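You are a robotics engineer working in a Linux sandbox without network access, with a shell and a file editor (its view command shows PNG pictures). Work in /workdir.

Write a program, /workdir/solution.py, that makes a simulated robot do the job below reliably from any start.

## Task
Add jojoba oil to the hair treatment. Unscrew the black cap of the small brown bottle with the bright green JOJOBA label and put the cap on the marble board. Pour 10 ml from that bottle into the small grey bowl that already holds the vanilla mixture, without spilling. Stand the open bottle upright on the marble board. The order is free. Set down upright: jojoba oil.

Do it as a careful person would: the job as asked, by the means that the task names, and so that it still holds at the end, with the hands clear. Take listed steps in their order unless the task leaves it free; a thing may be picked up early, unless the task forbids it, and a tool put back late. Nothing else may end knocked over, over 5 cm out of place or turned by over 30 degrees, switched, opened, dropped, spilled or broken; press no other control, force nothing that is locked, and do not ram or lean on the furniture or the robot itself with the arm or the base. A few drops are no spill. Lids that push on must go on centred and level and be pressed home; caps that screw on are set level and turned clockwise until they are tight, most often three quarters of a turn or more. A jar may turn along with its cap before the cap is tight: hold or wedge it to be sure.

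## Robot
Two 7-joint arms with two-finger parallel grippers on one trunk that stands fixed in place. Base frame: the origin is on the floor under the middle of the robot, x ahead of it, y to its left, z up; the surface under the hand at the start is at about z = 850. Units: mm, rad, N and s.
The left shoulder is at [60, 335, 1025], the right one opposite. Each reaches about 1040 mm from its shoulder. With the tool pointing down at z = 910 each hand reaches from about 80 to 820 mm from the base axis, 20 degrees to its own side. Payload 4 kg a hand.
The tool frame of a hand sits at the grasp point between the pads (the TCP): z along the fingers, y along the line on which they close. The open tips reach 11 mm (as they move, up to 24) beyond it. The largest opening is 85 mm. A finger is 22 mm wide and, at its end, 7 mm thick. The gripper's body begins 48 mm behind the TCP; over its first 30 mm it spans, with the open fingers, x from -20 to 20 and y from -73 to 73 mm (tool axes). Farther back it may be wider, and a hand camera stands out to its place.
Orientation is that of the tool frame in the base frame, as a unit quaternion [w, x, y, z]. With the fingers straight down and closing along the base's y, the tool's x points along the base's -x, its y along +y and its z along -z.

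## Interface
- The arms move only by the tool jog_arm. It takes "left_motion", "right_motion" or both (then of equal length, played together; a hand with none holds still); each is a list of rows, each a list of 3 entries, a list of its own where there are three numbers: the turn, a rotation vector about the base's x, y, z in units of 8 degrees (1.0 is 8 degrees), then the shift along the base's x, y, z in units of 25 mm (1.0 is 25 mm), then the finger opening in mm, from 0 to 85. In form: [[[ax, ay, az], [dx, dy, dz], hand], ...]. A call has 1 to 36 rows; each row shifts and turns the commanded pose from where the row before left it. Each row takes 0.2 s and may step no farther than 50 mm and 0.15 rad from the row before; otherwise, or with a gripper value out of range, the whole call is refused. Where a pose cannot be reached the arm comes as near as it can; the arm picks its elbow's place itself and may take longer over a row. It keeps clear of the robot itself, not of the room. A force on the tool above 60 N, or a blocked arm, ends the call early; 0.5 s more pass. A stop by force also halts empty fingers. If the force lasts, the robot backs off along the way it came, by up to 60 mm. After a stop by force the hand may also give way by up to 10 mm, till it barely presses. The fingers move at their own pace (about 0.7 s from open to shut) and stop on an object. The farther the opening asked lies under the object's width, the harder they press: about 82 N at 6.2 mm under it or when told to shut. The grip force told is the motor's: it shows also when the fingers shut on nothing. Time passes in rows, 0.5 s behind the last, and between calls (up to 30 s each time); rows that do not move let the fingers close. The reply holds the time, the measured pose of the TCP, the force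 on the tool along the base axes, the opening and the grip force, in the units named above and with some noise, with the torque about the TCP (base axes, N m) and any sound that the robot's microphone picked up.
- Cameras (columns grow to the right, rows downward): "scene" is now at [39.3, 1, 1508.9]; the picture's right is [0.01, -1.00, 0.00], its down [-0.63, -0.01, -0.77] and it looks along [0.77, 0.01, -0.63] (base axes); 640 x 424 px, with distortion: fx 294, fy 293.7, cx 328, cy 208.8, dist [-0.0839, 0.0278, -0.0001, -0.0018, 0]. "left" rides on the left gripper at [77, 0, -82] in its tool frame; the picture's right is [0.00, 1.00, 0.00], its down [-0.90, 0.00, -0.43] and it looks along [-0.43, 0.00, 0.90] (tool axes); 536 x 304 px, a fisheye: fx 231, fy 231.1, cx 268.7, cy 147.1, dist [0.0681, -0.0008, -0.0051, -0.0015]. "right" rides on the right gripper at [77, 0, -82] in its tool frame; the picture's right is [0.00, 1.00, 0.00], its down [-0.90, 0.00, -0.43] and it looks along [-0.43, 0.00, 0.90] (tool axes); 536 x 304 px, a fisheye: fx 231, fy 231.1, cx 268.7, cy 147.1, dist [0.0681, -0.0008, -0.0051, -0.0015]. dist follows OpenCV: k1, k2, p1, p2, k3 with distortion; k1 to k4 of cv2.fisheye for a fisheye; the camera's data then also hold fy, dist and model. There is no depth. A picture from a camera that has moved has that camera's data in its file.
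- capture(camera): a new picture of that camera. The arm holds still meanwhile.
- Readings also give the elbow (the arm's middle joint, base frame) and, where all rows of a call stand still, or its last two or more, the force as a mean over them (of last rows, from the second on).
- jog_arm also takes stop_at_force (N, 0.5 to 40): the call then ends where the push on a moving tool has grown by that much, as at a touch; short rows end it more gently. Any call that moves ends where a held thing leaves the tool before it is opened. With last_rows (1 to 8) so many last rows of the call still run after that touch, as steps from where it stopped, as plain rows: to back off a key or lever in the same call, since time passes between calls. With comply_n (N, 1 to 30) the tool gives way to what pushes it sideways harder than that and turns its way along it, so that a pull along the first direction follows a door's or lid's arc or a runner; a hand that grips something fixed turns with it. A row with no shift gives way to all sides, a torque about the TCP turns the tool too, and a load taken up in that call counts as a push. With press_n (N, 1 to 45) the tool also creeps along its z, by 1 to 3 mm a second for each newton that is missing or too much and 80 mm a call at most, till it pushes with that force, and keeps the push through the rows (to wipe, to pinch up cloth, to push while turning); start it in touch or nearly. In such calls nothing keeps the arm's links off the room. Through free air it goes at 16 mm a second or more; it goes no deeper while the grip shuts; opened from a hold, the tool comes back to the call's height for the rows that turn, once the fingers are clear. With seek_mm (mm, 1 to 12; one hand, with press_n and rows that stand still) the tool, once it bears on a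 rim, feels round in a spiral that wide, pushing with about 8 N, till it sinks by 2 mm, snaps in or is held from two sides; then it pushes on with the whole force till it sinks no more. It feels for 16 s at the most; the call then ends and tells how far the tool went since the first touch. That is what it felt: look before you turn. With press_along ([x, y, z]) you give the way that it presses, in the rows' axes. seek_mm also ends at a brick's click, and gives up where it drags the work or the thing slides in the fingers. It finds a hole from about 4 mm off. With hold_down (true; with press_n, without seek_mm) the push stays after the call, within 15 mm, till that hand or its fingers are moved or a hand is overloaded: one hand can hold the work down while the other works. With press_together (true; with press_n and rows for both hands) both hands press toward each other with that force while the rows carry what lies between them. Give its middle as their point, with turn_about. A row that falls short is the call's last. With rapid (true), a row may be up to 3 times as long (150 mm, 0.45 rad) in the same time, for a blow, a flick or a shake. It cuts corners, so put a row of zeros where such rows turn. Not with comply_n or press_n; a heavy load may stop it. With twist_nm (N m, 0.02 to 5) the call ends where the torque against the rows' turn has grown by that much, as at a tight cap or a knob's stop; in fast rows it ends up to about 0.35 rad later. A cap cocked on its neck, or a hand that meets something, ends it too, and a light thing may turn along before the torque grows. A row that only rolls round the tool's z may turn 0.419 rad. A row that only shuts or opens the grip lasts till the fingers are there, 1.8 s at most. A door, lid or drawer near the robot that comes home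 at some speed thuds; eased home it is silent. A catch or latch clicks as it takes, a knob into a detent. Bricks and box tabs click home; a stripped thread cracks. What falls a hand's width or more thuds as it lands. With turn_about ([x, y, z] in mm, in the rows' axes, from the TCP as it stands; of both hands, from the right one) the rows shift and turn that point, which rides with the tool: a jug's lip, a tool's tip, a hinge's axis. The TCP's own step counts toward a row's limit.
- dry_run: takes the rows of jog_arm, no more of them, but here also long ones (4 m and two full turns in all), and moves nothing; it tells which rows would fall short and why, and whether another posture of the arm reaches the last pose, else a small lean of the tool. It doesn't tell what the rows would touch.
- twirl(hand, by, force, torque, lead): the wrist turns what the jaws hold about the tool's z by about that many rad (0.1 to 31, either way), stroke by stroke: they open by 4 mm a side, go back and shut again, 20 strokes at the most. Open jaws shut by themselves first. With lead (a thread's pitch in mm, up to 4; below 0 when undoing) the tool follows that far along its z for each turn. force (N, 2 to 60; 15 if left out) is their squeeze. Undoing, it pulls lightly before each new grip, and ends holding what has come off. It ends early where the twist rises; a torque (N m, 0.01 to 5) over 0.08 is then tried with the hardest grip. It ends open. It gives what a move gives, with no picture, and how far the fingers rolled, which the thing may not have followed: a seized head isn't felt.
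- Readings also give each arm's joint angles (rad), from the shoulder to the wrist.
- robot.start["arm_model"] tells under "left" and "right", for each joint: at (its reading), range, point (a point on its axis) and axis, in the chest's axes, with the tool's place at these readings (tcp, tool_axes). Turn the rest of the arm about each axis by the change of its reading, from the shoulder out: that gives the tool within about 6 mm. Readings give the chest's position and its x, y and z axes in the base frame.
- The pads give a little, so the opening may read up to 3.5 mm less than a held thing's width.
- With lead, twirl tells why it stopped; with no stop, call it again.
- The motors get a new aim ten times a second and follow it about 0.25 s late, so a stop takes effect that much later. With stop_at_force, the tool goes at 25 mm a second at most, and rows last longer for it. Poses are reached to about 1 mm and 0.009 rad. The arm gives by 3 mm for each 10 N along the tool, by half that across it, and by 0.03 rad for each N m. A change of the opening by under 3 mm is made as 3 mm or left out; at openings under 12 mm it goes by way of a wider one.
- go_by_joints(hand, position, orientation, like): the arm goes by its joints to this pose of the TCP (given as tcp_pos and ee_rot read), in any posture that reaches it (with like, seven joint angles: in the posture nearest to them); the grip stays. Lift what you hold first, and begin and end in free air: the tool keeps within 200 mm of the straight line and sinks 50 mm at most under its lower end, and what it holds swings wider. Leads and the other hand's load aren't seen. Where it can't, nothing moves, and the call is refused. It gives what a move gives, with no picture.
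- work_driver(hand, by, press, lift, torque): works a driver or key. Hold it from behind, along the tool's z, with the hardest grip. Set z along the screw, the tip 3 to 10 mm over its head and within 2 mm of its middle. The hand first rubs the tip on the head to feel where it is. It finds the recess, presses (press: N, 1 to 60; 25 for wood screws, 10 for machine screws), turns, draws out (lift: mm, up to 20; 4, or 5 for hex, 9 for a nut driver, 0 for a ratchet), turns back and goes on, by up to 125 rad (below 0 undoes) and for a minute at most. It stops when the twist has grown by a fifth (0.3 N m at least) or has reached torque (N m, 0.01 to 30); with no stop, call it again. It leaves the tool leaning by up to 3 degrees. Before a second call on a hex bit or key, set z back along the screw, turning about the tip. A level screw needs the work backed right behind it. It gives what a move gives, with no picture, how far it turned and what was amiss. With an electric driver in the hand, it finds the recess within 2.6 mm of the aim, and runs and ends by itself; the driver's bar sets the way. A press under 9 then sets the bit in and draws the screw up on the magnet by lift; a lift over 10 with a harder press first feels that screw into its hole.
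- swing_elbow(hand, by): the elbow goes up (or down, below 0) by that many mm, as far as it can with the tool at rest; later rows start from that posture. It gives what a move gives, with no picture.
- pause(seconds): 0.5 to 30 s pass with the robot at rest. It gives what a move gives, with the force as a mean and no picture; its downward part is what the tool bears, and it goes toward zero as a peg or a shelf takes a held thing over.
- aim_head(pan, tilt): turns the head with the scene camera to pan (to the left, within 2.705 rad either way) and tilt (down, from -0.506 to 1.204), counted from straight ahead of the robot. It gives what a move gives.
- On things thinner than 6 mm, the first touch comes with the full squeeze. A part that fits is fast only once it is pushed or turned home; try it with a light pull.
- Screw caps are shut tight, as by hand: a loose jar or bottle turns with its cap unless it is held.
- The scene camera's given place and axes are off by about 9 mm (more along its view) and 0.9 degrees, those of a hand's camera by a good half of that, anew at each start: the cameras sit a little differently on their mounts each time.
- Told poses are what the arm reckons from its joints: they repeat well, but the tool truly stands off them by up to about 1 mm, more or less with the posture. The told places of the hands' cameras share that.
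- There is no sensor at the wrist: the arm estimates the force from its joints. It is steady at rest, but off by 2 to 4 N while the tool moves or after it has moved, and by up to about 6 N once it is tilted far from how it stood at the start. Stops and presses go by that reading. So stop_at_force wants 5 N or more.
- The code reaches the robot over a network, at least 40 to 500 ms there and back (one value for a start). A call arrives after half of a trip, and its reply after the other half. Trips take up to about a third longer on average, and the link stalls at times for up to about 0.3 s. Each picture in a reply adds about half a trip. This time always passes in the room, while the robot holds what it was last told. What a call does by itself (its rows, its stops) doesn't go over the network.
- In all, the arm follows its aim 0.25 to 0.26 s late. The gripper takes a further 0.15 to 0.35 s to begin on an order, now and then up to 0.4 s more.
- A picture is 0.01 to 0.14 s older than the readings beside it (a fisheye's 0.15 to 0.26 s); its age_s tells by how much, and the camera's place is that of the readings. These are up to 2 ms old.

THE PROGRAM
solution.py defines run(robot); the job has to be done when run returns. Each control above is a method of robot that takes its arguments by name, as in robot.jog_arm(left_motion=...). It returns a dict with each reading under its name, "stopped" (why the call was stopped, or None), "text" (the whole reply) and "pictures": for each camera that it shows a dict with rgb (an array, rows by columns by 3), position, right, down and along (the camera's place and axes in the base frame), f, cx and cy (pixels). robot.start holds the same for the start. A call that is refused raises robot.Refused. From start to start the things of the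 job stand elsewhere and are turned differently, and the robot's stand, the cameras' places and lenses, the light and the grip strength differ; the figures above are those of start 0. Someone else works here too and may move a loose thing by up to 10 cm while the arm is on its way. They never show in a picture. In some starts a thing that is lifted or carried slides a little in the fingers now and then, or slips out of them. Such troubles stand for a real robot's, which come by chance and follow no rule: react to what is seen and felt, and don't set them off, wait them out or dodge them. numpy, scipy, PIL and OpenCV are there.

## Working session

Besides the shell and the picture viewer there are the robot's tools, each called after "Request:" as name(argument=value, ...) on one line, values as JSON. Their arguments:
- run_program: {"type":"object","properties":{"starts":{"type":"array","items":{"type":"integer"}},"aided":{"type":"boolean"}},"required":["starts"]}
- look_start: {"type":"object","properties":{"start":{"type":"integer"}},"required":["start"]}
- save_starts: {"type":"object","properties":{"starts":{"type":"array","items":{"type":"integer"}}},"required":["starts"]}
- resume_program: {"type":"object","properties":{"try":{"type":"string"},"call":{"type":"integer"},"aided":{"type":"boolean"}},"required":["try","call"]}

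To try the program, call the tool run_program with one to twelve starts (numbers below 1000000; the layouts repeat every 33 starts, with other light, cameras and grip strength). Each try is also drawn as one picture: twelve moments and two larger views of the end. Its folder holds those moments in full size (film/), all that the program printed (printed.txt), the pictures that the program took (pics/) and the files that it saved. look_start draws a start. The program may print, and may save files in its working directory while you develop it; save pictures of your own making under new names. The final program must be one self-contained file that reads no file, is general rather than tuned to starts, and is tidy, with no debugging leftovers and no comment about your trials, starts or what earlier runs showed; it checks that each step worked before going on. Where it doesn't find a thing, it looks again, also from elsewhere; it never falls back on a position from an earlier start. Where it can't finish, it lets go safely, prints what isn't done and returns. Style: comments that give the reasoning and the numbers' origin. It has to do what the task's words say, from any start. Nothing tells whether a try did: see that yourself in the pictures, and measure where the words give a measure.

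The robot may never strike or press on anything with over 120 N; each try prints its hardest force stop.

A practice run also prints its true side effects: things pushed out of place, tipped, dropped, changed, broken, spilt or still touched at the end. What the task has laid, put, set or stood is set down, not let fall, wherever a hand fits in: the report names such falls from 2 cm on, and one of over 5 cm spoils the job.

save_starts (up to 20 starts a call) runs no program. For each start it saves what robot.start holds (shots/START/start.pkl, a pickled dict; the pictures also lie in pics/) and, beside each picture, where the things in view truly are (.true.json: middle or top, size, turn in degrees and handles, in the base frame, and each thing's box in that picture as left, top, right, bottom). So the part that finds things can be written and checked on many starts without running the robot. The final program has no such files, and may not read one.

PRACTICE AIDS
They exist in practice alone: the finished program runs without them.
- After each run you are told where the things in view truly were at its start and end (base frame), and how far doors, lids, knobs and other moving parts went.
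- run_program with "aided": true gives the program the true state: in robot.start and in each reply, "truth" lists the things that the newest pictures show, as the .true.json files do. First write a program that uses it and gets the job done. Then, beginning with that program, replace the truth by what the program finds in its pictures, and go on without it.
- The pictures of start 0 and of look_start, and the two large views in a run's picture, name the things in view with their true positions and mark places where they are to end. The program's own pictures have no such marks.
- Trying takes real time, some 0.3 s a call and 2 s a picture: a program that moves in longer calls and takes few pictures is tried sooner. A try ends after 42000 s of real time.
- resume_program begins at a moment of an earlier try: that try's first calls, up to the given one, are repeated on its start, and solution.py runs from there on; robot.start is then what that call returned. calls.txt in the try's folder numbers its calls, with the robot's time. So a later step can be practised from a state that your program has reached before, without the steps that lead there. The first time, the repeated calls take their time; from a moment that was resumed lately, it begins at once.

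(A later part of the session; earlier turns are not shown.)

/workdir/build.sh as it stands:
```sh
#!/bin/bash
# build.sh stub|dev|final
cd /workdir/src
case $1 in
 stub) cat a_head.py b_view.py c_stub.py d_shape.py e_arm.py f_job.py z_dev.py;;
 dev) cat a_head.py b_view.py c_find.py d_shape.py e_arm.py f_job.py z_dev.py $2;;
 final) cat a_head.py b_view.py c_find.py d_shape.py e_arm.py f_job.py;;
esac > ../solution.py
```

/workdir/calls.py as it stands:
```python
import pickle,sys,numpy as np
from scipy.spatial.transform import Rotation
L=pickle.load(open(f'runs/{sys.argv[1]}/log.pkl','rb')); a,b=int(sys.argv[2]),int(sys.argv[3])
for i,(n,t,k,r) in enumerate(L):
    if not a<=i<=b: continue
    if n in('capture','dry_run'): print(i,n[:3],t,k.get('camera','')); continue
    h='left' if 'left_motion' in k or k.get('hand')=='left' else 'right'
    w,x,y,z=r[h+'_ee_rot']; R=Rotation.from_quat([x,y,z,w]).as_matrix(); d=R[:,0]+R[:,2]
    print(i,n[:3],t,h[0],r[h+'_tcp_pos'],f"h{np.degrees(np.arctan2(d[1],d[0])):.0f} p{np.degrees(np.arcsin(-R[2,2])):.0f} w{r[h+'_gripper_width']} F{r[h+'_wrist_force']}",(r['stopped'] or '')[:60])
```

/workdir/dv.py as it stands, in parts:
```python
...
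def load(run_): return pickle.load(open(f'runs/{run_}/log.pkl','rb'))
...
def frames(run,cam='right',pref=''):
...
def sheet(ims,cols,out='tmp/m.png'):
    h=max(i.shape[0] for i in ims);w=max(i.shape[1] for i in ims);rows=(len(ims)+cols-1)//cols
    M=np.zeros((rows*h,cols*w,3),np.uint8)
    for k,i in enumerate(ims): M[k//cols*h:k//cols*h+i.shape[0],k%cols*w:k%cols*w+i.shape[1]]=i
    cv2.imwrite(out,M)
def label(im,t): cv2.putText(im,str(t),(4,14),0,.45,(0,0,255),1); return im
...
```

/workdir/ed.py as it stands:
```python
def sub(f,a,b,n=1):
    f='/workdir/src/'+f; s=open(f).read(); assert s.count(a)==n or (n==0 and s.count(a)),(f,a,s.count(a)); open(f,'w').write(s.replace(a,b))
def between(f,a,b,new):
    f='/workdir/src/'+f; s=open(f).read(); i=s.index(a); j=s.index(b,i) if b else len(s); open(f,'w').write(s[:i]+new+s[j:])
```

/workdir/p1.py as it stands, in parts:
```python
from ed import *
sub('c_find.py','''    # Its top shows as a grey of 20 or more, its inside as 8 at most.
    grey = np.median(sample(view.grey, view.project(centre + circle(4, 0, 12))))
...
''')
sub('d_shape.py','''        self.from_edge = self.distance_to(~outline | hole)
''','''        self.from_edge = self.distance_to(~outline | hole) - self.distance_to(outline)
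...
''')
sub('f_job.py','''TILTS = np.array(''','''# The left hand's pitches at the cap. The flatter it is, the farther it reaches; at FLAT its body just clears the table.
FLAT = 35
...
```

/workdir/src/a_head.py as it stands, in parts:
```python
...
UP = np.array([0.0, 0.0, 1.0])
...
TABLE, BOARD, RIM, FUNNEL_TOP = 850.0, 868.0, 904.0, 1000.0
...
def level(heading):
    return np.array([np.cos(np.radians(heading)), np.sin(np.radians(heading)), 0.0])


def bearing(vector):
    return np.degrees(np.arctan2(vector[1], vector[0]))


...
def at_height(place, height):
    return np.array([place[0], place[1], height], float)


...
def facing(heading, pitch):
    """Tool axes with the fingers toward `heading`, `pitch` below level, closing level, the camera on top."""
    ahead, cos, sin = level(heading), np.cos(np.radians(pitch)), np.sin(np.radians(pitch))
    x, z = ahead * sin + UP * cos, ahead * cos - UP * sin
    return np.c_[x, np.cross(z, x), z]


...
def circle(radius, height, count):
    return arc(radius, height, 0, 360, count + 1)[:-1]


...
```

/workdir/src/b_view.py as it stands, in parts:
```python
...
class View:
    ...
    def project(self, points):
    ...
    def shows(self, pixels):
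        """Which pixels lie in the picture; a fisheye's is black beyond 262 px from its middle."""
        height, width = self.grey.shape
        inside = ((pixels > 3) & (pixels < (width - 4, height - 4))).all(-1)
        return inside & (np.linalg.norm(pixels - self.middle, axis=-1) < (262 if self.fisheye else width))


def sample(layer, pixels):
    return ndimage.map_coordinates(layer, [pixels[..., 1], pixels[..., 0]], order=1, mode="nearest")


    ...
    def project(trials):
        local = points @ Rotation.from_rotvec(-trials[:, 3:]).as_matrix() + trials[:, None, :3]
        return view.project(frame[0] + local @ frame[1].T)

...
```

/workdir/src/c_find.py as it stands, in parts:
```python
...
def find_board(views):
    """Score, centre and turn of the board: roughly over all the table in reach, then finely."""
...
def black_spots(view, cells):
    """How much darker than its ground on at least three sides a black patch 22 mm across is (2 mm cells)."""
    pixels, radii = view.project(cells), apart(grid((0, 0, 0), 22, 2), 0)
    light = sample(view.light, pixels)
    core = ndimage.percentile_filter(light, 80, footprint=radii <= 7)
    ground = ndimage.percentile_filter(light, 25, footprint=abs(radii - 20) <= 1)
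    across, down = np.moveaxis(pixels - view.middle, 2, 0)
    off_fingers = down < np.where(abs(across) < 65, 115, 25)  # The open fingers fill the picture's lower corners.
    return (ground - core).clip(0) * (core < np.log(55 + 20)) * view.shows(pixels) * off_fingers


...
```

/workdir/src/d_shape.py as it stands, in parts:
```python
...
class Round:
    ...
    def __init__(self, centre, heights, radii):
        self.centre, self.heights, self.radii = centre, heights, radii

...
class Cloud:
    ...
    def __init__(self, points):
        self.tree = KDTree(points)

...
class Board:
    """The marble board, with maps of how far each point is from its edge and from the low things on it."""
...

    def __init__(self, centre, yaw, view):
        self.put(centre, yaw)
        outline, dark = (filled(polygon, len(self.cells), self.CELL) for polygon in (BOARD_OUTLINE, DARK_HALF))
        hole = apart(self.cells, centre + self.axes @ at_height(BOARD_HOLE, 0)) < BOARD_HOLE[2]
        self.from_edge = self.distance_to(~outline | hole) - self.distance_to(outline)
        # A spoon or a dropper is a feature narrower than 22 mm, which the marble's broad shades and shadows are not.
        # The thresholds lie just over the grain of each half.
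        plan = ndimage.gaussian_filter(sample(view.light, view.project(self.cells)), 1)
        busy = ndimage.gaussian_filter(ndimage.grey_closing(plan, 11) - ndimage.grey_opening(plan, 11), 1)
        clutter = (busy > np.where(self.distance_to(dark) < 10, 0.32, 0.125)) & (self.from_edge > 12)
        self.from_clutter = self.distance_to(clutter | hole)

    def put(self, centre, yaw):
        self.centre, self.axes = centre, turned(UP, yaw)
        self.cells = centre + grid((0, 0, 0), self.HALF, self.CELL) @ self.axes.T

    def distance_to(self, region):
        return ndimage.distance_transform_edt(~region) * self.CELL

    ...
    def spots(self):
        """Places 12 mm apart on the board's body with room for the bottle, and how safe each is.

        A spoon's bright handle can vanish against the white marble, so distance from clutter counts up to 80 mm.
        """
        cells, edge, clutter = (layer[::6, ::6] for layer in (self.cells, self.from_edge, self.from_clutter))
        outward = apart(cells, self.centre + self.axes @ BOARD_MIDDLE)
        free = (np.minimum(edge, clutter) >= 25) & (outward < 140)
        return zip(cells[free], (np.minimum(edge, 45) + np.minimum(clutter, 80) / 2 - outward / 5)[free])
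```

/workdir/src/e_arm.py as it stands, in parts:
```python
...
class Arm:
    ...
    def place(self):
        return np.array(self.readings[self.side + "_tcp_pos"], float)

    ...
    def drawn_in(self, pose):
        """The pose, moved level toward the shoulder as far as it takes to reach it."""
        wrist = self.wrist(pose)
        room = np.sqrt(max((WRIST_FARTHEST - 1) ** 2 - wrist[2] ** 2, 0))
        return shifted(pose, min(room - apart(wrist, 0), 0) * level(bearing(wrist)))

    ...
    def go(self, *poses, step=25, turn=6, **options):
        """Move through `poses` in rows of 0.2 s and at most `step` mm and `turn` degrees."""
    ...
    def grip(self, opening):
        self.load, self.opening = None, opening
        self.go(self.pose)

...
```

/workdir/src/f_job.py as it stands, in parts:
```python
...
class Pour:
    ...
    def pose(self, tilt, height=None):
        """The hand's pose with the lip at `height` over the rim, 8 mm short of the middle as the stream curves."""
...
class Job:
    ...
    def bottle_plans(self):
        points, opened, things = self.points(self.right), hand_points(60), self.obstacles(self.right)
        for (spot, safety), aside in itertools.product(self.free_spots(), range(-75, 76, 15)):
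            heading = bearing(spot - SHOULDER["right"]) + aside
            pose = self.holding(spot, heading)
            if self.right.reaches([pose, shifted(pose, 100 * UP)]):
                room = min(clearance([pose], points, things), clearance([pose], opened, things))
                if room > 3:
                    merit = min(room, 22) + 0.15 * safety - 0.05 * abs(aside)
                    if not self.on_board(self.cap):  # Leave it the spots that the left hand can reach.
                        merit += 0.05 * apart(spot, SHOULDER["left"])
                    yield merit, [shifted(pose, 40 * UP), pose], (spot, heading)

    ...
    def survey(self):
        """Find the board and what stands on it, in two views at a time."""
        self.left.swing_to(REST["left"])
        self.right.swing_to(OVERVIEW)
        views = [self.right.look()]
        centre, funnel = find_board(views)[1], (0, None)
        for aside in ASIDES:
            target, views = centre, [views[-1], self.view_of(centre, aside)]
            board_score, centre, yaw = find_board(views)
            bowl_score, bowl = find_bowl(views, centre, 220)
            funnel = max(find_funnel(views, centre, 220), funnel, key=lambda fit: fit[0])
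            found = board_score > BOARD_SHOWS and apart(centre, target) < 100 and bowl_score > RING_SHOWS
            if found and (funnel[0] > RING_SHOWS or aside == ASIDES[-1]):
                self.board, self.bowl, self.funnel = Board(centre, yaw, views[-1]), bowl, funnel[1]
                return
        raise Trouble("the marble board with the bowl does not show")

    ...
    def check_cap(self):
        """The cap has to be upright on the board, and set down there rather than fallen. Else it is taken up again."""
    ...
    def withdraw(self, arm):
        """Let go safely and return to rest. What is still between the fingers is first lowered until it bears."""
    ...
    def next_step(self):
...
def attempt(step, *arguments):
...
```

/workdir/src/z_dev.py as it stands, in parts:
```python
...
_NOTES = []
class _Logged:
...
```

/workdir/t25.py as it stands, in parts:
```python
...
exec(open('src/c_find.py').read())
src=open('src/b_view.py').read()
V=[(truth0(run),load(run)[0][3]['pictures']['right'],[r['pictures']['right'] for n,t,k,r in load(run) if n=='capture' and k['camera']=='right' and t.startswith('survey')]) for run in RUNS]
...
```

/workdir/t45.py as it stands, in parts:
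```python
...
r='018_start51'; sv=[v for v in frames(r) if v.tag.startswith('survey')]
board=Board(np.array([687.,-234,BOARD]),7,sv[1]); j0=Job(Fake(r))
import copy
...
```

```bash
cd /workdir && cat > t46.py <<'EOF'
from dv import *
ims=[]
for r in ['018_start51','018_start47','014_start48','014_start49','014_start50','014_start52','014_start53','014_start54']:
    sv=[v for v in frames(r) if v.tag.startswith('survey')]; s,c,y=find_board(sv[-2:]); b=Board(c,y,sv[-1])
    cells=b.cells[80:-80,40:-40]; px=sv[-1].project(cells); im=np.dstack([sample(sv[-1].rgb[:,:,k],px) for k in (2,1,0)]).clip(0,255).astype(np.uint8)
    im=cv2.resize(im,None,fx=2,fy=2,interpolation=cv2.INTER_CUBIC)
    for lay,lv,col in ((b.from_clutter,0,(0,0,255)),):
        cs,_=cv2.findContours(cv2.resize((lay[80:-80,40:-40]<=lv).astype(np.uint8),None,fx=2,fy=2,interpolation=cv2.INTER_NEAREST),cv2.RETR_LIST,cv2.CHAIN_APPROX_NONE); cv2.drawContours(im,cs,-1,col,1)
    for p in ((52,64),(64,64),(38,-5)): cv2.circle(im,(240+p[0],160+p[1]),17,(0,160,0),1)
    ims.append(label(im[::-1].copy(),r))
sheet(ims,3)
EOF
python t46.py
```

```text
(no output)
```

View /workdir/tmp/m.png

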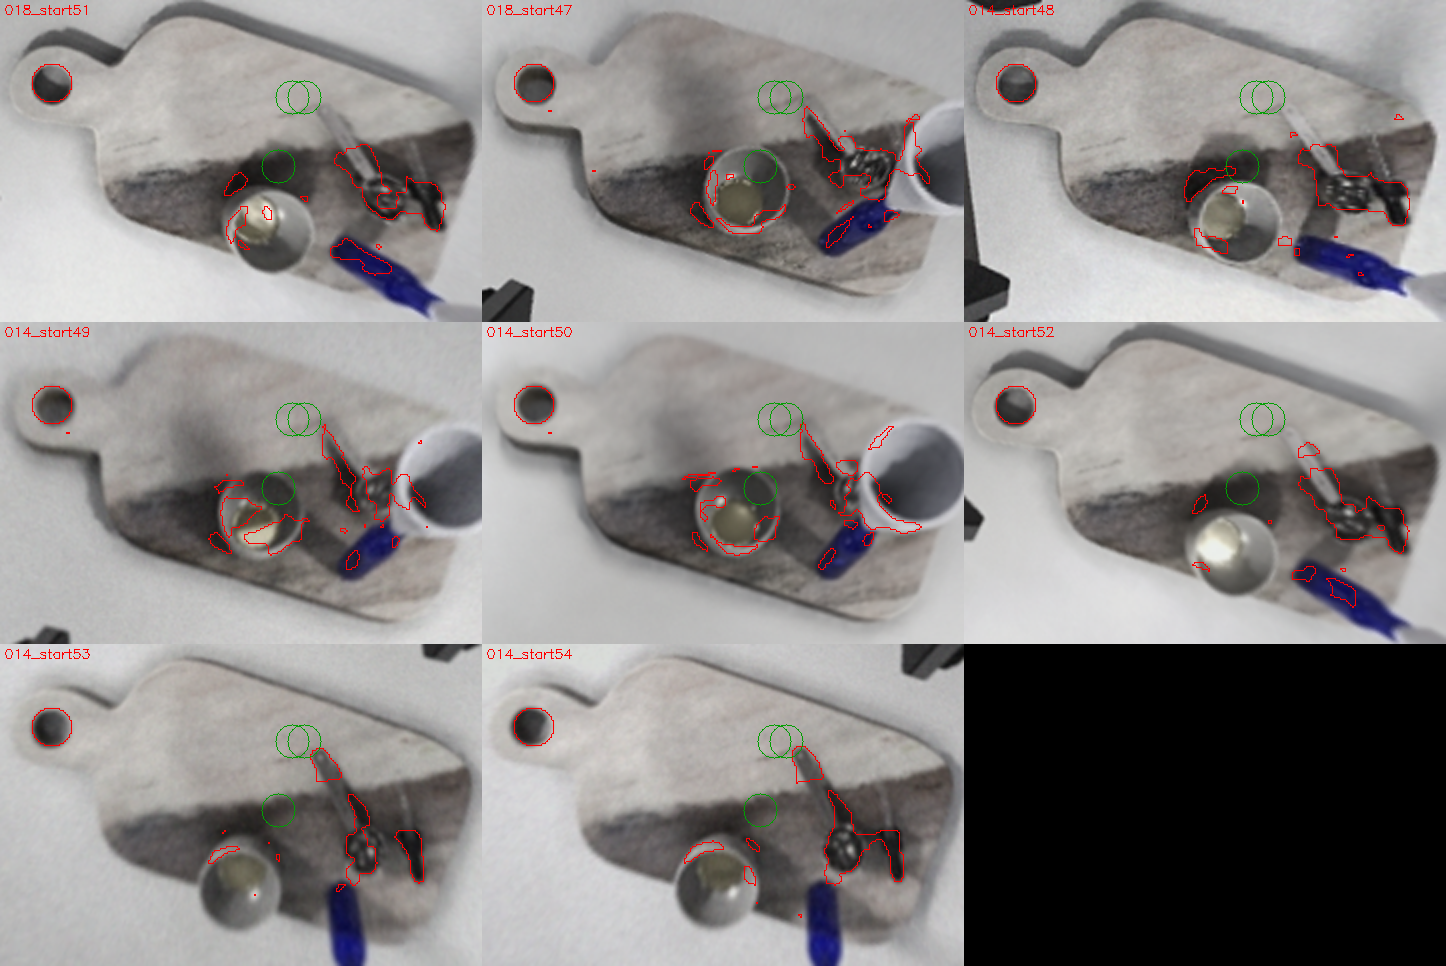

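```bash
cd /workdir && python - <<'EOF'
from ed import *
sub('d_shape.py','np.minimum(clutter, 80) / 2 - outward / 5','np.minimum(clutter, 80) - outward / 5')
sub('d_shape.py',"A spoon's bright handle can vanish against the white marble, so distance from clutter counts up to 80 mm.","Half of a spoon can vanish against the white marble, so distance from clutter counts up to 80 mm.")
sub('f_job.py','merit = min(room, 22) + 0.15 * safety','merit = min(room, 22) + 0.3 * safety')
EOF
(python t45.py 0 2 > tmp/a.txt 2>&1 & python t45.py 1 2 > tmp/b.txt 2>&1; wait); cat tmp/a.txt tmp/b.txt | sort -n | paste - - 
```

```text
 0 cap [-92,-8] p62 pour -73 -65 put [16,76] h69	 1 cap [-8,76] p80 pour 50 65 put [52,64] h15
 2 cap [40,64] p70 pour 53 65 put [-20,64] h-24	 3 cap [-56,64] p62 pour -45 -65 put [40,64] h-21
 4 cap [-20,88] p70 pour 44 65 put [40,64] h9	 5 cap [40,64] p80 pour 58 65 put [-20,64] h-20
 6 cap [-92,-8] p62 pour -65 -65 put [-80,64] h-27	 7 cap [-92,-20] p70 pour -36 -65 put [-32,64] h-30
 8 cap [-92,-8] p70 pour -60 -65 put [-80,64] h-22	 9 cap [-8,76] p70 pour 48 65 put [52,64] h12
10 cap [52,64] p70 pour 54 65 put [-20,64] h7	11 cap [28,64] p90 pour -39 -65 put [-20,88] h32
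12 cap [40,64] p70 pour 109 65 put [-20,64] h12	13 cap [40,64] p80 pour 115 65 put [-20,64] h18
14 cap table p90 pour -31 -65 put [-92,16] h-10 cap [-80,-44] p50	15 cap [-44,76] p90 pour -35 -65 put [28,64] h-10
16 cap [-92,-8] p62 pour -59 -65 put [-80,52] h-24	17 cap [-92,-8] p62 pour -48 -65 put [-80,64] h10
18 cap [-56,88] p80 pour -42 -65 put [40,64] h-1	19 cap [4,76] p70 pour -40 -65 put [-56,52] h30
20 cap [40,64] p70 pour 64 65 put [-20,64] h18	21 cap [40,64] p70 pour 55 65 put [-20,64] h9
22 cap [40,64] p90 pour 73 65 put [-20,64] h31	23 cap [-92,4] p70 pour -60 -65 put [-20,76] h80
24 cap [-32,88] p70 pour -43 -65 put [40,64] h-2	25 cap [-80,28] p80 pour -34 -65 put [-8,76] h6
26 cap [40,64] p90 pour 75 65 put [-20,64] h32	27 cap [-92,-20] p70 pour -47 -65 put [-32,100] h55
28 cap [40,64] p80 pour 59 65 put [-20,64] h-3	29 cap table p90 pour -44 -65 put [40,64] h-36 cap [-68,40] p56
30 cap [28,64] p90 pour -59 -65 put [-32,64] h-18	31 cap [-80,28] p80 pour -25 -65 put [4,76] h13
32 cap [-92,4] p80 pour -68 -65 put [16,76] h72	
```

```bash
cd /workdir && cat > t47.py <<'EOF'
from dv import *
ims=[]
for r in ['018_start51','014_start48','014_start52','014_start55','013_start33']:
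    sv=[v for v in frames(r) if v.tag.startswith('survey')]; s,c,y=find_board(sv[-2:]); b=Board(c,y,sv[-1])
    cells=b.cells[90:-90,80:-40]
    for v in sv[-2:]:
        px=v.project(cells); plan=ndimage.gaussian_filter(sample(v.light,px),1)
        busy=ndimage.gaussian_filter(ndimage.grey_closing(plan,11)-ndimage.grey_opening(plan,11),1)
        br=ndimage.gaussian_filter(sample(np.log(v.blue+20)-np.log(v.red+20),px),1.5)
        for m in (busy/0.25,(br+0.1)/0.2):
            im=cv2.applyColorMap((m.clip(0,1)*255).astype(np.uint8),cv2.COLORMAP_JET); ims.append(label(cv2.resize(im[::-1],None,fx=1.5,fy=1.5),r[-2:]))
sheet(ims,4)
EOF
python t47.py
```

```text
(no output)
```

View /workdir/tmp/m.png

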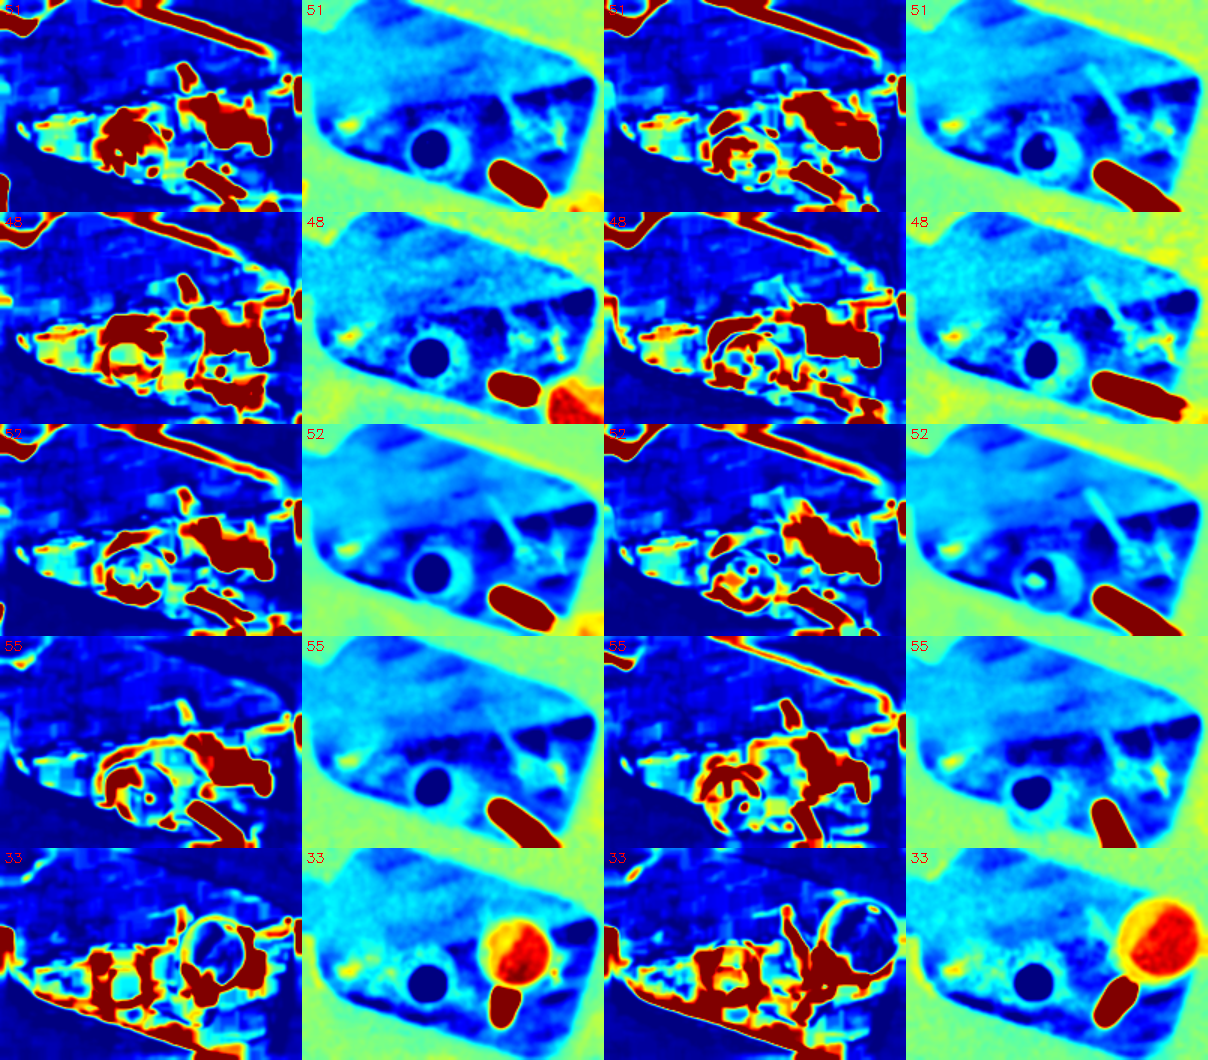

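```bash
cd /workdir && python - <<'EOF'
from ed import *
sub('b_view.py','''

def sample(layer, pixels):''','''
    def shows_past_fingers(self, pixels):
        """The open fingers fill the picture's lower corners."""
        across, down = np.moveaxis(pixels - self.middle, -1, 0)
        return self.shows(pixels) & (down < np.where(abs(across) < 65, 115, 25))


def sample(layer, pixels):''')
sub('c_find.py','''    across, down = np.moveaxis(pixels - view.middle, 2, 0)
    off_fingers = down < np.where(abs(across) < 65, 115, 25)  # The open fingers fill the picture's lower corners.
    return (ground - core).clip(0) * (core < np.log(55 + 20)) * view.shows(pixels) * off_fingers
''','''    return (ground - core).clip(0) * (core < np.log(55 + 20)) * view.shows_past_fingers(pixels)
''')
sub('d_shape.py','def __init__(self, centre, yaw, view):','def __init__(self, centre, yaw, views):')
between('d_shape.py','        # A spoon or a dropper is a feature','    def put(self','''        # Bright steel can vanish against the white marble from one side, so either view counts. The thresholds lie
        # just over the grain of each half.
        narrow = np.max([self.narrow_features(view) for view in views], 0)
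        clutter = (narrow > np.where(self.distance_to(dark) < 10, 0.32, 0.125)) & (self.from_edge > 12)
        self.from_clutter = self.distance_to(clutter | hole)

    def narrow_features(self, view):
        """A spoon or a dropper is narrower than 22 mm, which the marble's broad shades and shadows are not."""
        pixels = view.project(self.cells)
        plan = ndimage.gaussian_filter(sample(view.light, pixels), 1)
        contrast = ndimage.grey_closing(plan, 11) - ndimage.grey_opening(plan, 11)
        return ndimage.gaussian_filter(contrast, 1) * view.shows_past_fingers(pixels)

''')
sub('d_shape.py',"Half of a spoon can vanish against the white marble, so distance from clutter counts up to 80 mm.","The end of a handle may still have been missed, so distance from clutter counts up to 70 mm.")
sub('d_shape.py','np.minimum(clutter, 80)','np.minimum(clutter, 70)')
sub('f_job.py','Board(centre, yaw, views[-1])','Board(centre, yaw, views)')
EOF
cat > t46.py <<'EOF'
from dv import *
ims=[]
for r in [r for r in sorted(os.listdir('runs')) if r[:3] in ('012','013','014')]:
    sv=[v for v in frames(r) if v.tag.startswith('survey')][:2]; s,c,y=find_board(sv[-2:]); b=Board(c,y,sv)
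    cells=b.cells[80:-80,40:-40]; px=sv[-1].project(cells); im=np.dstack([sample(sv[-1].rgb[:,:,k],px) for k in (2,1,0)]).clip(0,255).astype(np.uint8)
    im[b.from_clutter[80:-80,40:-40]==0]=(0,0,255)
    for p,sf in b.spots():
        q=(p-c)@b.axes; im[int(80+q[1]/2),int(120+q[0]/2)]=(0,255,0) if sf>90 else (0,110,0)
    ims.append(label(im[::-1].copy(),r[-2:]))
sheet(ims,6)
EOF
python t46.py; sed -i 's/7,sv\[1\])/7,sv)/' t45.py
```

```text
(no output)
```

View /workdir/tmp/m.png

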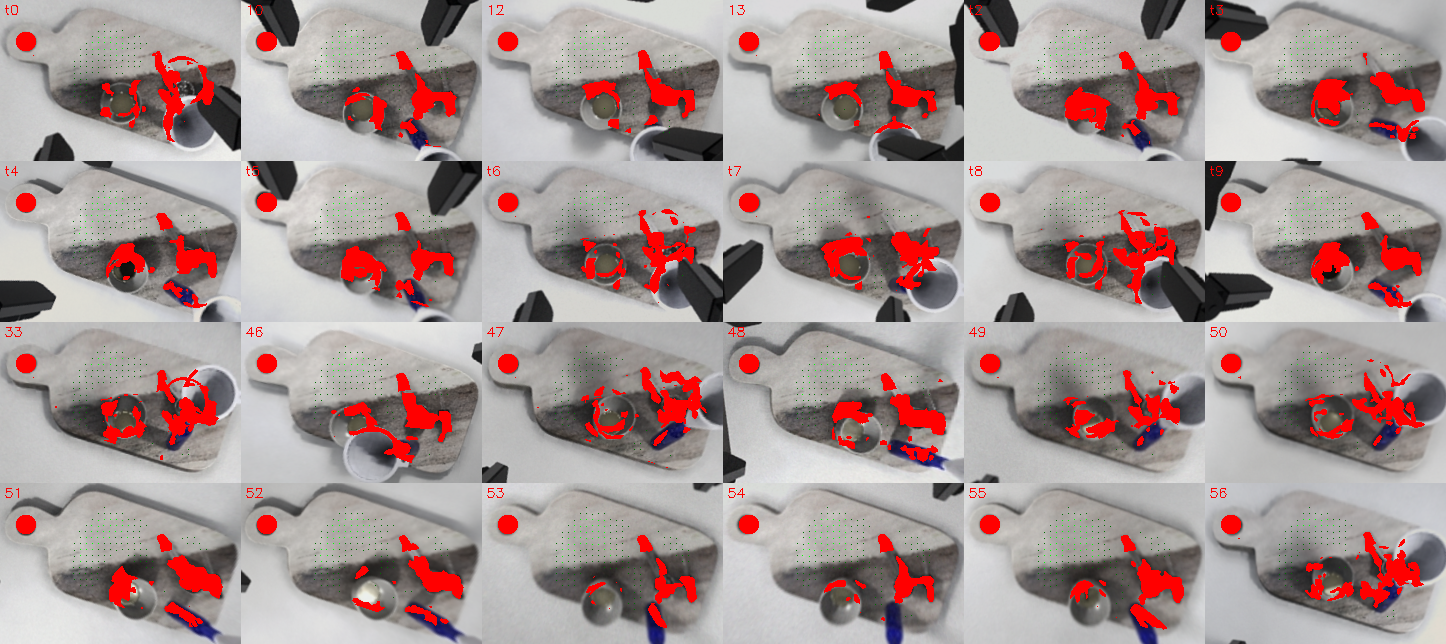

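```bash
cd /workdir && cat > src/x_drop.py <<'EOF'

SEED, DROPS, HOME, CAP0, BOT0 = 1, 6, (550., 80), (623., -143), (683., -159)
def resumed(robot):
    global _R
    _R = r = _Logged(robot)
    r.start = dict(robot.start); r.start["pictures"] = {h: robot.capture(camera=h)["pictures"][h] for h in ("left", "right")}
    r.log[0] = ("start", "", {}, r.start)
    return r, Job(r)
def true_cap(r):
    for n, t, k, rep in r.log[::-1]:
        c = [x for x in rep.get("truth") or [] if x["name"] == "bottle cap" and x["centre"][2] < 900]
        if c: return f"{np.array(c[0]['centre'], int)}t{c[0]['tilt']}"
def run(robot):
    r, j = resumed(robot); rng = np.random.default_rng(SEED); left = j.left
    try:
        c = np.array([*CAP0, BOARD]); home = np.array([*HOME, TABLE])
        ax = facing(-40, 70); left.opening = 44
        left.go(left.drawn_in((c + 150 * UP, ax)), step=40); left.go((c + 4 * UP - 25 * ax[:, 2], ax), step=10); left.grip(0); left.go(left.drawn_in((c + 150 * UP, ax)))
        left.go((home + 150 * UP, ax), step=40); left.go((home + 5 * UP - 25 * ax[:, 2], ax), step=10); left.grip(85); left.go((home + 260 * UP, ax))
        j.survey(); j.home = home, 0; j.opened, j.poured, j.bottle, j.cap = True, 10, np.array([*BOT0, BOARD]), home
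        for k in range(DROPS):
            j.cap_checked = j.cap_laid = False; j.check_cap()
            part = rng.uniform(0, 1); goal = home + part * (c - home); ax = facing(-40, rng.uniform(62, 90))
            a = at_height(goal, rng.uniform(930, 990)); d = level(bearing(c - home))
            left.go(left.drawn_in((at_height(left.place, 1000), left.pose[1]))); left.go(left.drawn_in((at_height(a - 60 * d, 1000), ax))); left.go(left.drawn_in((a - 60 * d, ax)))
            left.load = None; left.opening = 40; left.go(left.drawn_in((a, ax)), step=20); left.clue = left.place; left.opening = 0
            left.go(left.pose); j.withdraw(left); out = f"{k} drop {a.astype(int)}:"; failures = collections.Counter(); t0 = r.log[-1][3]["clock"]
            for _ in range(24):
                step = j.next_step()
                if step is None or failures[step] == 5: break
                n0 = len(_NOTES); ok = attempt(step); out += " " + step.__name__[:3]
                fits = [n[2] for n in _NOTES[n0:] if n[1] == "fit_cap"]
                if step == j.check_cap and fits: out += f"(up{int(fits[0][1])} ax{fits[0][2]} {true_cap(r)} ->{j.cap_pitch})"
                if not ok:
                    failures[step] += 1
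                    for arm in (j.left, j.right):
                        if not arm.holds and not attempt(j.withdraw, arm): attempt(j.withdraw, arm)
            print(out, "DONE" if j.cap_checked else "FAILED", round(left.readings["clock"] - t0))
            if not j.cap_checked: break
    except Exception: print(_tb.format_exc()[-600:])
    finally: _pickle.dump(r.log, open("log.pkl", "wb")); _pickle.dump(_NOTES, open("notes.pkl", "wb"))
EOF
./build.sh dev x_drop.py && python -c "import solution" && tail -3 runs/018_start51/calls.txt | cut -c1-150
```

```text
95 236.5 s go_by_joints
96 236.6 s capture
97 240.2 s go_by_joints
```

Request:
resume_program(try="018_start51", call=97, aided=true)

```text
start 51: the program ran to its end; ended at 257 s after 8 calls; force stops 0; side effects: jojoba oil/cap tipped; picture: runs/019_start51/film.png
truly, at the start (base frame, mm): jojoba oil bottle middle [550.0, 80.0, 891.0], turned -90.0 degrees; marble board middle [687.0, -234.0, 859.0], turned 7.0 degrees; small mixing bowl middle [698.0, -286.0, 886.0], turned 7.0 degrees; bottle cap middle [550.0, 80.0, 928.0], turned -90.0 degrees
truly, at the end (base frame, mm): jojoba oil bottle middle [683.0, -159.0, 909.0], turned -86.0 degrees; marble board middle [687.0, -234.0, 859.0], turned 7.0 degrees; small mixing bowl middle [698.0, -286.0, 886.0], turned 7.0 degrees; bottle cap middle [603.0, 42.0, 857.0], turned 136.0 degrees; left table drawer middle [559.0, 250.0, 751.0], slid to 0.0 (shut 0.0, open 320.0); vanilla extract bottle middle [725.0, 340.0, 897.0], turned -72.0 degrees; bottle cap middle [725.0, 340.0, 940.0], turned -72.0 degrees; tablespoon measure middle [790.0, -219.0, 871.0], turned 124.0 degrees; funnel middle [804.0, -312.0, 963.0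], turned -3.0 degrees; rosemary oil bottle middle [780.0, 430.0, 889.0], turned -78.0 degrees; bottle cap middle [780.0, 430.0, 925.0], turned -78.0 degrees; teaspoon measure middle [708.0, -535.0, 852.0], turned -8.0 degrees; right table drawer middle [558.0, -450.0, 751.0], slid to 0.0 (shut 0.0, open 320.0); dropper middle [849.0, -215.0, 876.0], turned 16.0 degrees; half-teaspoon measure middle [704.0, -587.0, 852.0], turned -2.0 degrees
truly, parts that move: left bulb wall of the serum bottle slides from 0 (shut) to 4 (open) mm: -0 at the start, -0 to -0 on the way, -0 at the end; left table drawer slides from 0 (shut) to 320 (open) mm: 0 at the start, 0 to 0 on the way, 0 at the end; right table drawer slides from 0 (shut) to 320 (open) mm: 0 at the start, 0 to 0 on the way, 0 at the end; right bulb wall of the serum bottle slides from 0 (shut) to 4 (open) mm: -0 at the start, -0 to -0 on the way, -0 at the end; right bulb wall of the blue bottle slides from 0 (shut) to 4 (open) mm: -0 at the start, -0 to -0 on the way, -0 at the end
Traceback (most recent call last):
  File "solution.py", line 1259, in run
    left.go((home + 150 * UP, ax), step=40); left.go((home + 5 * UP - 25 * ax[:, 2], ax), step=10); left.grip(85); left.go((home + 260 * UP, ax))
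                                             ~~~~~~~^^^^^^^^^^^^^^^^^^^^^^^^^^^^^^^^^^^^^^^^^^^^^^
  File "solution.py", line 662, in go
    raise Trouble(f"the {self.side} arm {stopped}")
<run_path>.Trouble: the left arm stopped in row 13 (left hand): the held thing left the tool; the commanded pose is now the measured one
```

```bash
cd /workdir && python - <<'EOF'
from ed import *
between('x_drop.py','        left.go((home + 150 * UP, ax), step=40);','            for _ in range(24):','''        with contextlib.suppress(Trouble): left.go((home + 150 * UP, ax), step=40); left.go((home + 5 * UP - 25 * ax[:, 2], ax), step=10)
        left.clue = left.place; left.grip(85); left.go((home + 260 * UP, ax))
        j.survey(); j.home = home, 0; j.opened, j.poured, j.bottle = True, 10, np.array([*BOT0, BOARD])
        for k in range(DROPS):
            out = f"{k}"; j.cap_checked = j.cap_laid = False
            if k:
                part = rng.uniform(0, 1); goal = home + part * (c - home); ax = facing(-40, rng.uniform(62, 90))
                a = at_height(goal, rng.uniform(930, 990)); d = level(bearing(c - home))
                with contextlib.suppress(Trouble):
                    j.check_cap()
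                    left.go(left.drawn_in((at_height(left.place, 1000), left.pose[1]))); left.go(left.drawn_in((at_height(a - 60 * d, 1000), ax))); left.go(left.drawn_in((a - 60 * d, ax)))
                    left.load = None; left.opening = 40; left.go(left.drawn_in((a, ax)), step=20); left.clue = left.place; left.grip(0)
                out += f" drop {left.place.astype(int)}:"; j.withdraw(left)
            failures = collections.Counter(); t0 = left.readings["clock"]
''')
EOF
./build.sh dev x_drop.py && python -c "import solution"
```

```text
(no output)
```

Request:
resume_program(try="018_start51", call=97, aided=true)

```text
start 51: the program ran to its end; ended at 843 s after 244 calls; force stops 0; side effects: jojoba oil/cap tipped; picture: runs/020_start51/film.png
truly, at the start (base frame, mm): jojoba oil bottle middle [550.0, 80.0, 891.0], turned -90.0 degrees; marble board middle [687.0, -234.0, 859.0], turned 7.0 degrees; small mixing bowl middle [698.0, -286.0, 886.0], turned 7.0 degrees; bottle cap middle [550.0, 80.0, 928.0], turned -90.0 degrees
truly, at the end (base frame, mm): jojoba oil bottle middle [683.0, -159.0, 909.0], turned -86.0 degrees; marble board middle [687.0, -234.0, 859.0], turned 7.0 degrees; small mixing bowl middle [698.0, -286.0, 886.0], turned 7.0 degrees; bottle cap middle [439.0, 311.0, 861.0], turned -50.0 degrees; bottle cap middle [725.0, 340.0, 940.0], turned -72.0 degrees; vanilla extract bottle middle [725.0, 340.0, 897.0], turned -72.0 degrees; bottle cap middle [745.0, 515.0, 925.0], turned -65.0 degrees; funnel middle [804.0, -312.0, 963.0], turned -3.0 degrees; bottle cap middle [780.0, 430.0, 925.0], turned -78.0 degrees; teaspoon measure middle [708.0, -535.0, 852.0], turned -8.0 degrees; right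 table drawer middle [558.0, -450.0, 751.0], slid to 0.0 (shut 0.0, open 320.0); left table drawer middle [559.0, 250.0, 751.0], slid to 0.0 (shut 0.0, open 320.0); half-teaspoon measure middle [704.0, -587.0, 852.0], turned -2.0 degrees; peppermint oil bottle middle [745.0, 515.0, 889.0], turned -65.0 degrees; rosemary oil bottle middle [780.0, 430.0, 889.0], turned -78.0 degrees
truly, parts that move: right table drawer slides from 0 (shut) to 320 (open) mm: 0 at the start, 0 to 0 on the way, 0 at the end; left table drawer slides from 0 (shut) to 320 (open) mm: 0 at the start, 0 to 0 on the way, 0 at the end; left bulb wall of the serum bottle slides from 0 (shut) to 4 (open) mm: -0 at the start, -0 to -0 on the way, -0 at the end; right bulb wall of the serum bottle slides from 0 (shut) to 4 (open) mm: -0 at the start, -0 to -0 on the way, -0 at the end; right bulb wall of the blue bottle slides from 0 (shut) to 4 (open) mm: -0 at the start, -0 to -0 on the way, -0 at the end; left bulb wall of the blue bottle slides from 0 (shut) to 4 (open) mm: -0 at the start, -0 to -0 on the way, -0 at the end
0 loc che(up1 axNone [503 112 897]t0 ->56) put che(up1 axNone [ 600 -188  875]t0 ->56) DONE 62
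put_cap: the left arm out of reach
withdraw: the left arm out of reach
withdraw: the left arm out of reach
put_cap: the left arm out of reach
withdraw: the left arm out of reach
withdraw: the left arm out of reach
put_cap: the left arm out of reach
withdraw: the left arm out of reach
withdraw: the left arm out of reach
1 drop [587 -34 938]: loc che(up0 axNone [512  42 898]t179 ->125) put loc che(up0 axNone [519  91 897]t179 ->125) put loc che(up0 ax150 [551  93 861]t91 ->125) put loc che(up1 axNone [550  80 897]t1 ->56) put che(up1 axNone [ 601 -189  875]t0 ->56) DONE 226
locate_cap: the cap does not show
locate_cap: the cap does not show
locate_cap: the cap does not show
locate_cap: the cap does not show
locate_cap: the cap does not show
2 drop [ 619 -131  955]: loc loc loc loc loc FAILED 211
```

```bash
cd /workdir && python calls.py 020_start51 0 245 | grep -n "touch_down\|take_cap l\|put_cap l\|put_cap>withdraw>rise" | cut -d: -f2- | sed -n 16,58p | cut -c1-135; python - <<'EOF'
import pickle
L=pickle.load(open('/workdir/runs/020_start51/log.pkl','rb'))
for i,(n,t,k,r) in enumerate(L):
    if 'out of reach' in r.get('text',''): print(i,[l for l in r['text'].split('\n') if 'reach' in l][0][:300]); break
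L=pickle.load(open('/workdir/runs/018_start51/log.pkl','rb'))
print([j['range'] for j in L[0][3]['arm_model']['left']['joints']] if 'joints' in L[0][3]['arm_model']['left'] else L[0][3]['arm_model']['left'].keys())
EOF
```

```text
50 jog check_cap>take_cap l [595.4, -183.0, 931.2] h-44 p56 w44.0 F[-0.9, 2.4, 1.3] 
51 jog check_cap>take_cap l [594.8, -183.3, 895.8] h-44 p56 w44.0 F[0.5, 2.8, 0.5] 
52 jog check_cap>take_cap l [595.2, -183.1, 896.2] h-44 p56 w22.4 F[0.2, 1.8, 2.9] 
53 jog check_cap>take_cap l [594.1, -183.4, 935.8] h-44 p56 w22.4 F[0.0, 3.8, 0.2] 
74 jog check_cap>take_cap l [500.0, 50.1, 973.6] h-33 p35 w85.2 F[-0.4, 2.4, 2.4] 
75 cap check_cap>take_cap left
76 jog check_cap>take_cap l [500.6, 49.0, 909.4] h-33 p35 w44.4 F[-0.8, 3.1, 2.4] 
77 jog check_cap>take_cap l [500.6, 49.4, 874.5] h-33 p35 w44.4 F[-0.1, 4.6, 2.6] 
78 jog check_cap>take_cap l [500.6, 49.5, 874.4] h-33 p35 w22.4 F[-0.1, 4.6, 2.6] 
79 jog check_cap>take_cap l [501.4, 48.8, 914.9] h-33 p35 w22.4 F[-0.6, 2.0, 2.2] 
81 jog put_cap l [555.4, 76.9, 918.4] h-28 p65 w22.4 F[-1.1, -0.5, 1.3] 
82 jog put_cap>touch_down l [556.1, 76.6, 898.8] h-28 p65 w22.4 F[-1.3, -0.3, 1.9] 
83 jog put_cap>touch_down l [556.7, 76.8, 880.2] h-28 p65 w22.4 F[-1.1, -1.1, 2.4] stopped in row 24 (left hand): the force on the tool
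84 jog put_cap l [556.6, 76.8, 880.1] h-28 p65 w44.0 F[-1.2, -1.1, 1.7] 
86 jog put_cap>withdraw>rise l [556.6, 76.8, 940.1] h-28 p65 w72.1 F[-0.5, -1.4, 0.4] 
87 jog put_cap>withdraw>rise l [538.0, 86.3, 994.6] h-28 p66 w72.1 F[-0.3, -0.6, 1.0] 
99 jog check_cap>take_cap l [507.6, 97.9, 973.1] h-28 p35 w72.1 F[-1.7, 3.7, 1.9] 
100 cap check_cap>take_cap left
101 jog check_cap>take_cap l [506.4, 98.1, 908.9] h-28 p35 w44.0 F[-1.8, 3.4, 1.9] 
102 jog check_cap>take_cap l [507.1, 98.1, 875.0] h-28 p35 w44.0 F[-1.7, 3.5, 1.1] 
103 jog check_cap>take_cap l [507.0, 98.4, 874.9] h-28 p35 w22.4 F[-1.8, 3.4, 1.2] 
104 jog check_cap>take_cap l [506.8, 97.4, 914.3] h-28 p35 w22.4 F[-1.3, 4.6, 0.9] 
106 jog put_cap l [554.8, 76.2, 917.2] h-27 p65 w22.4 F[-2.1, -0.3, 1.1] 
107 jog put_cap>touch_down l [556.0, 76.9, 899.5] h-28 p65 w22.4 F[-3.0, -1.3, 1.3] 
108 jog put_cap>touch_down l [557.0, 76.9, 878.3] h-28 p65 w22.4 F[-2.0, -0.8, 2.3] stopped in row 25 (left hand): the force on the too
109 jog put_cap l [557.0, 76.9, 878.2] h-28 p65 w44.0 F[-2.1, -0.7, 1.7] 
111 jog put_cap>withdraw>rise l [556.9, 76.9, 937.9] h-28 p65 w72.1 F[-0.9, -1.2, 0.9] 
112 jog put_cap>withdraw>rise l [539.2, 86.5, 994.2] h-27 p66 w72.1 F[-0.4, -1.6, 1.3] 
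124 jog check_cap>take_cap l [540.0, 98.2, 973.7] h-30 p35 w72.1 F[-0.8, 3.0, 2.4] 
125 cap check_cap>take_cap left
126 jog check_cap>take_cap l [541.4, 98.3, 909.5] h-30 p35 w44.0 F[-0.4, 4.5, 2.1] 
127 jog check_cap>take_cap l [541.3, 98.2, 873.9] h-30 p35 w44.0 F[-0.3, 2.7, 2.5] 
128 jog check_cap>take_cap l [541.3, 98.2, 874.2] h-30 p35 w22.8 F[-0.4, 2.8, 2.5] 
129 jog check_cap>take_cap l [541.7, 98.9, 914.7] h-31 p35 w22.8 F[-1.3, 3.1, 0.8] 
131 jog put_cap l [555.0, 76.2, 917.9] h-26 p65 w22.8 F[-0.5, -0.7, 0.7] 
132 jog put_cap>touch_down l [556.4, 76.8, 897.9] h-28 p65 w22.8 F[-0.7, -1.4, 0.6] 
133 jog put_cap>touch_down l [556.8, 76.7, 876.4] h-28 p65 w22.8 F[-1.0, -0.8, 1.8] stopped in row 27 (left hand): the force on the too
134 jog put_cap l [556.8, 76.7, 876.4] h-28 p65 w44.0 F[-0.9, -0.9, 1.1] 
136 jog put_cap>withdraw>rise l [557.0, 77.1, 935.9] h-28 p65 w72.4 F[-0.5, -1.9, 0.9] 
137 jog put_cap>withdraw>rise l [538.6, 86.1, 992.7] h-28 p66 w72.4 F[-0.4, -1.7, 1.1] 
149 jog check_cap>take_cap l [542.8, 83.9, 976.4] h-27 p56 w72.4 F[-0.3, 2.4, 0.3] 
150 cap check_cap>take_cap left
151 jog check_cap>take_cap l [541.7, 83.9, 912.8] h-27 p56 w44.0 F[-0.7, 2.6, 1.4] 
87 left hand out of reach, approached as far as the arm can: row 3 (row 3: joint 6 at its end (1 is at the shoulder); short by 11.0 mm and 0.017 rad)
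dict_keys(['at', 'range', 'point', 'axis', 'slides', 'tcp', 'tool_axes'])
```

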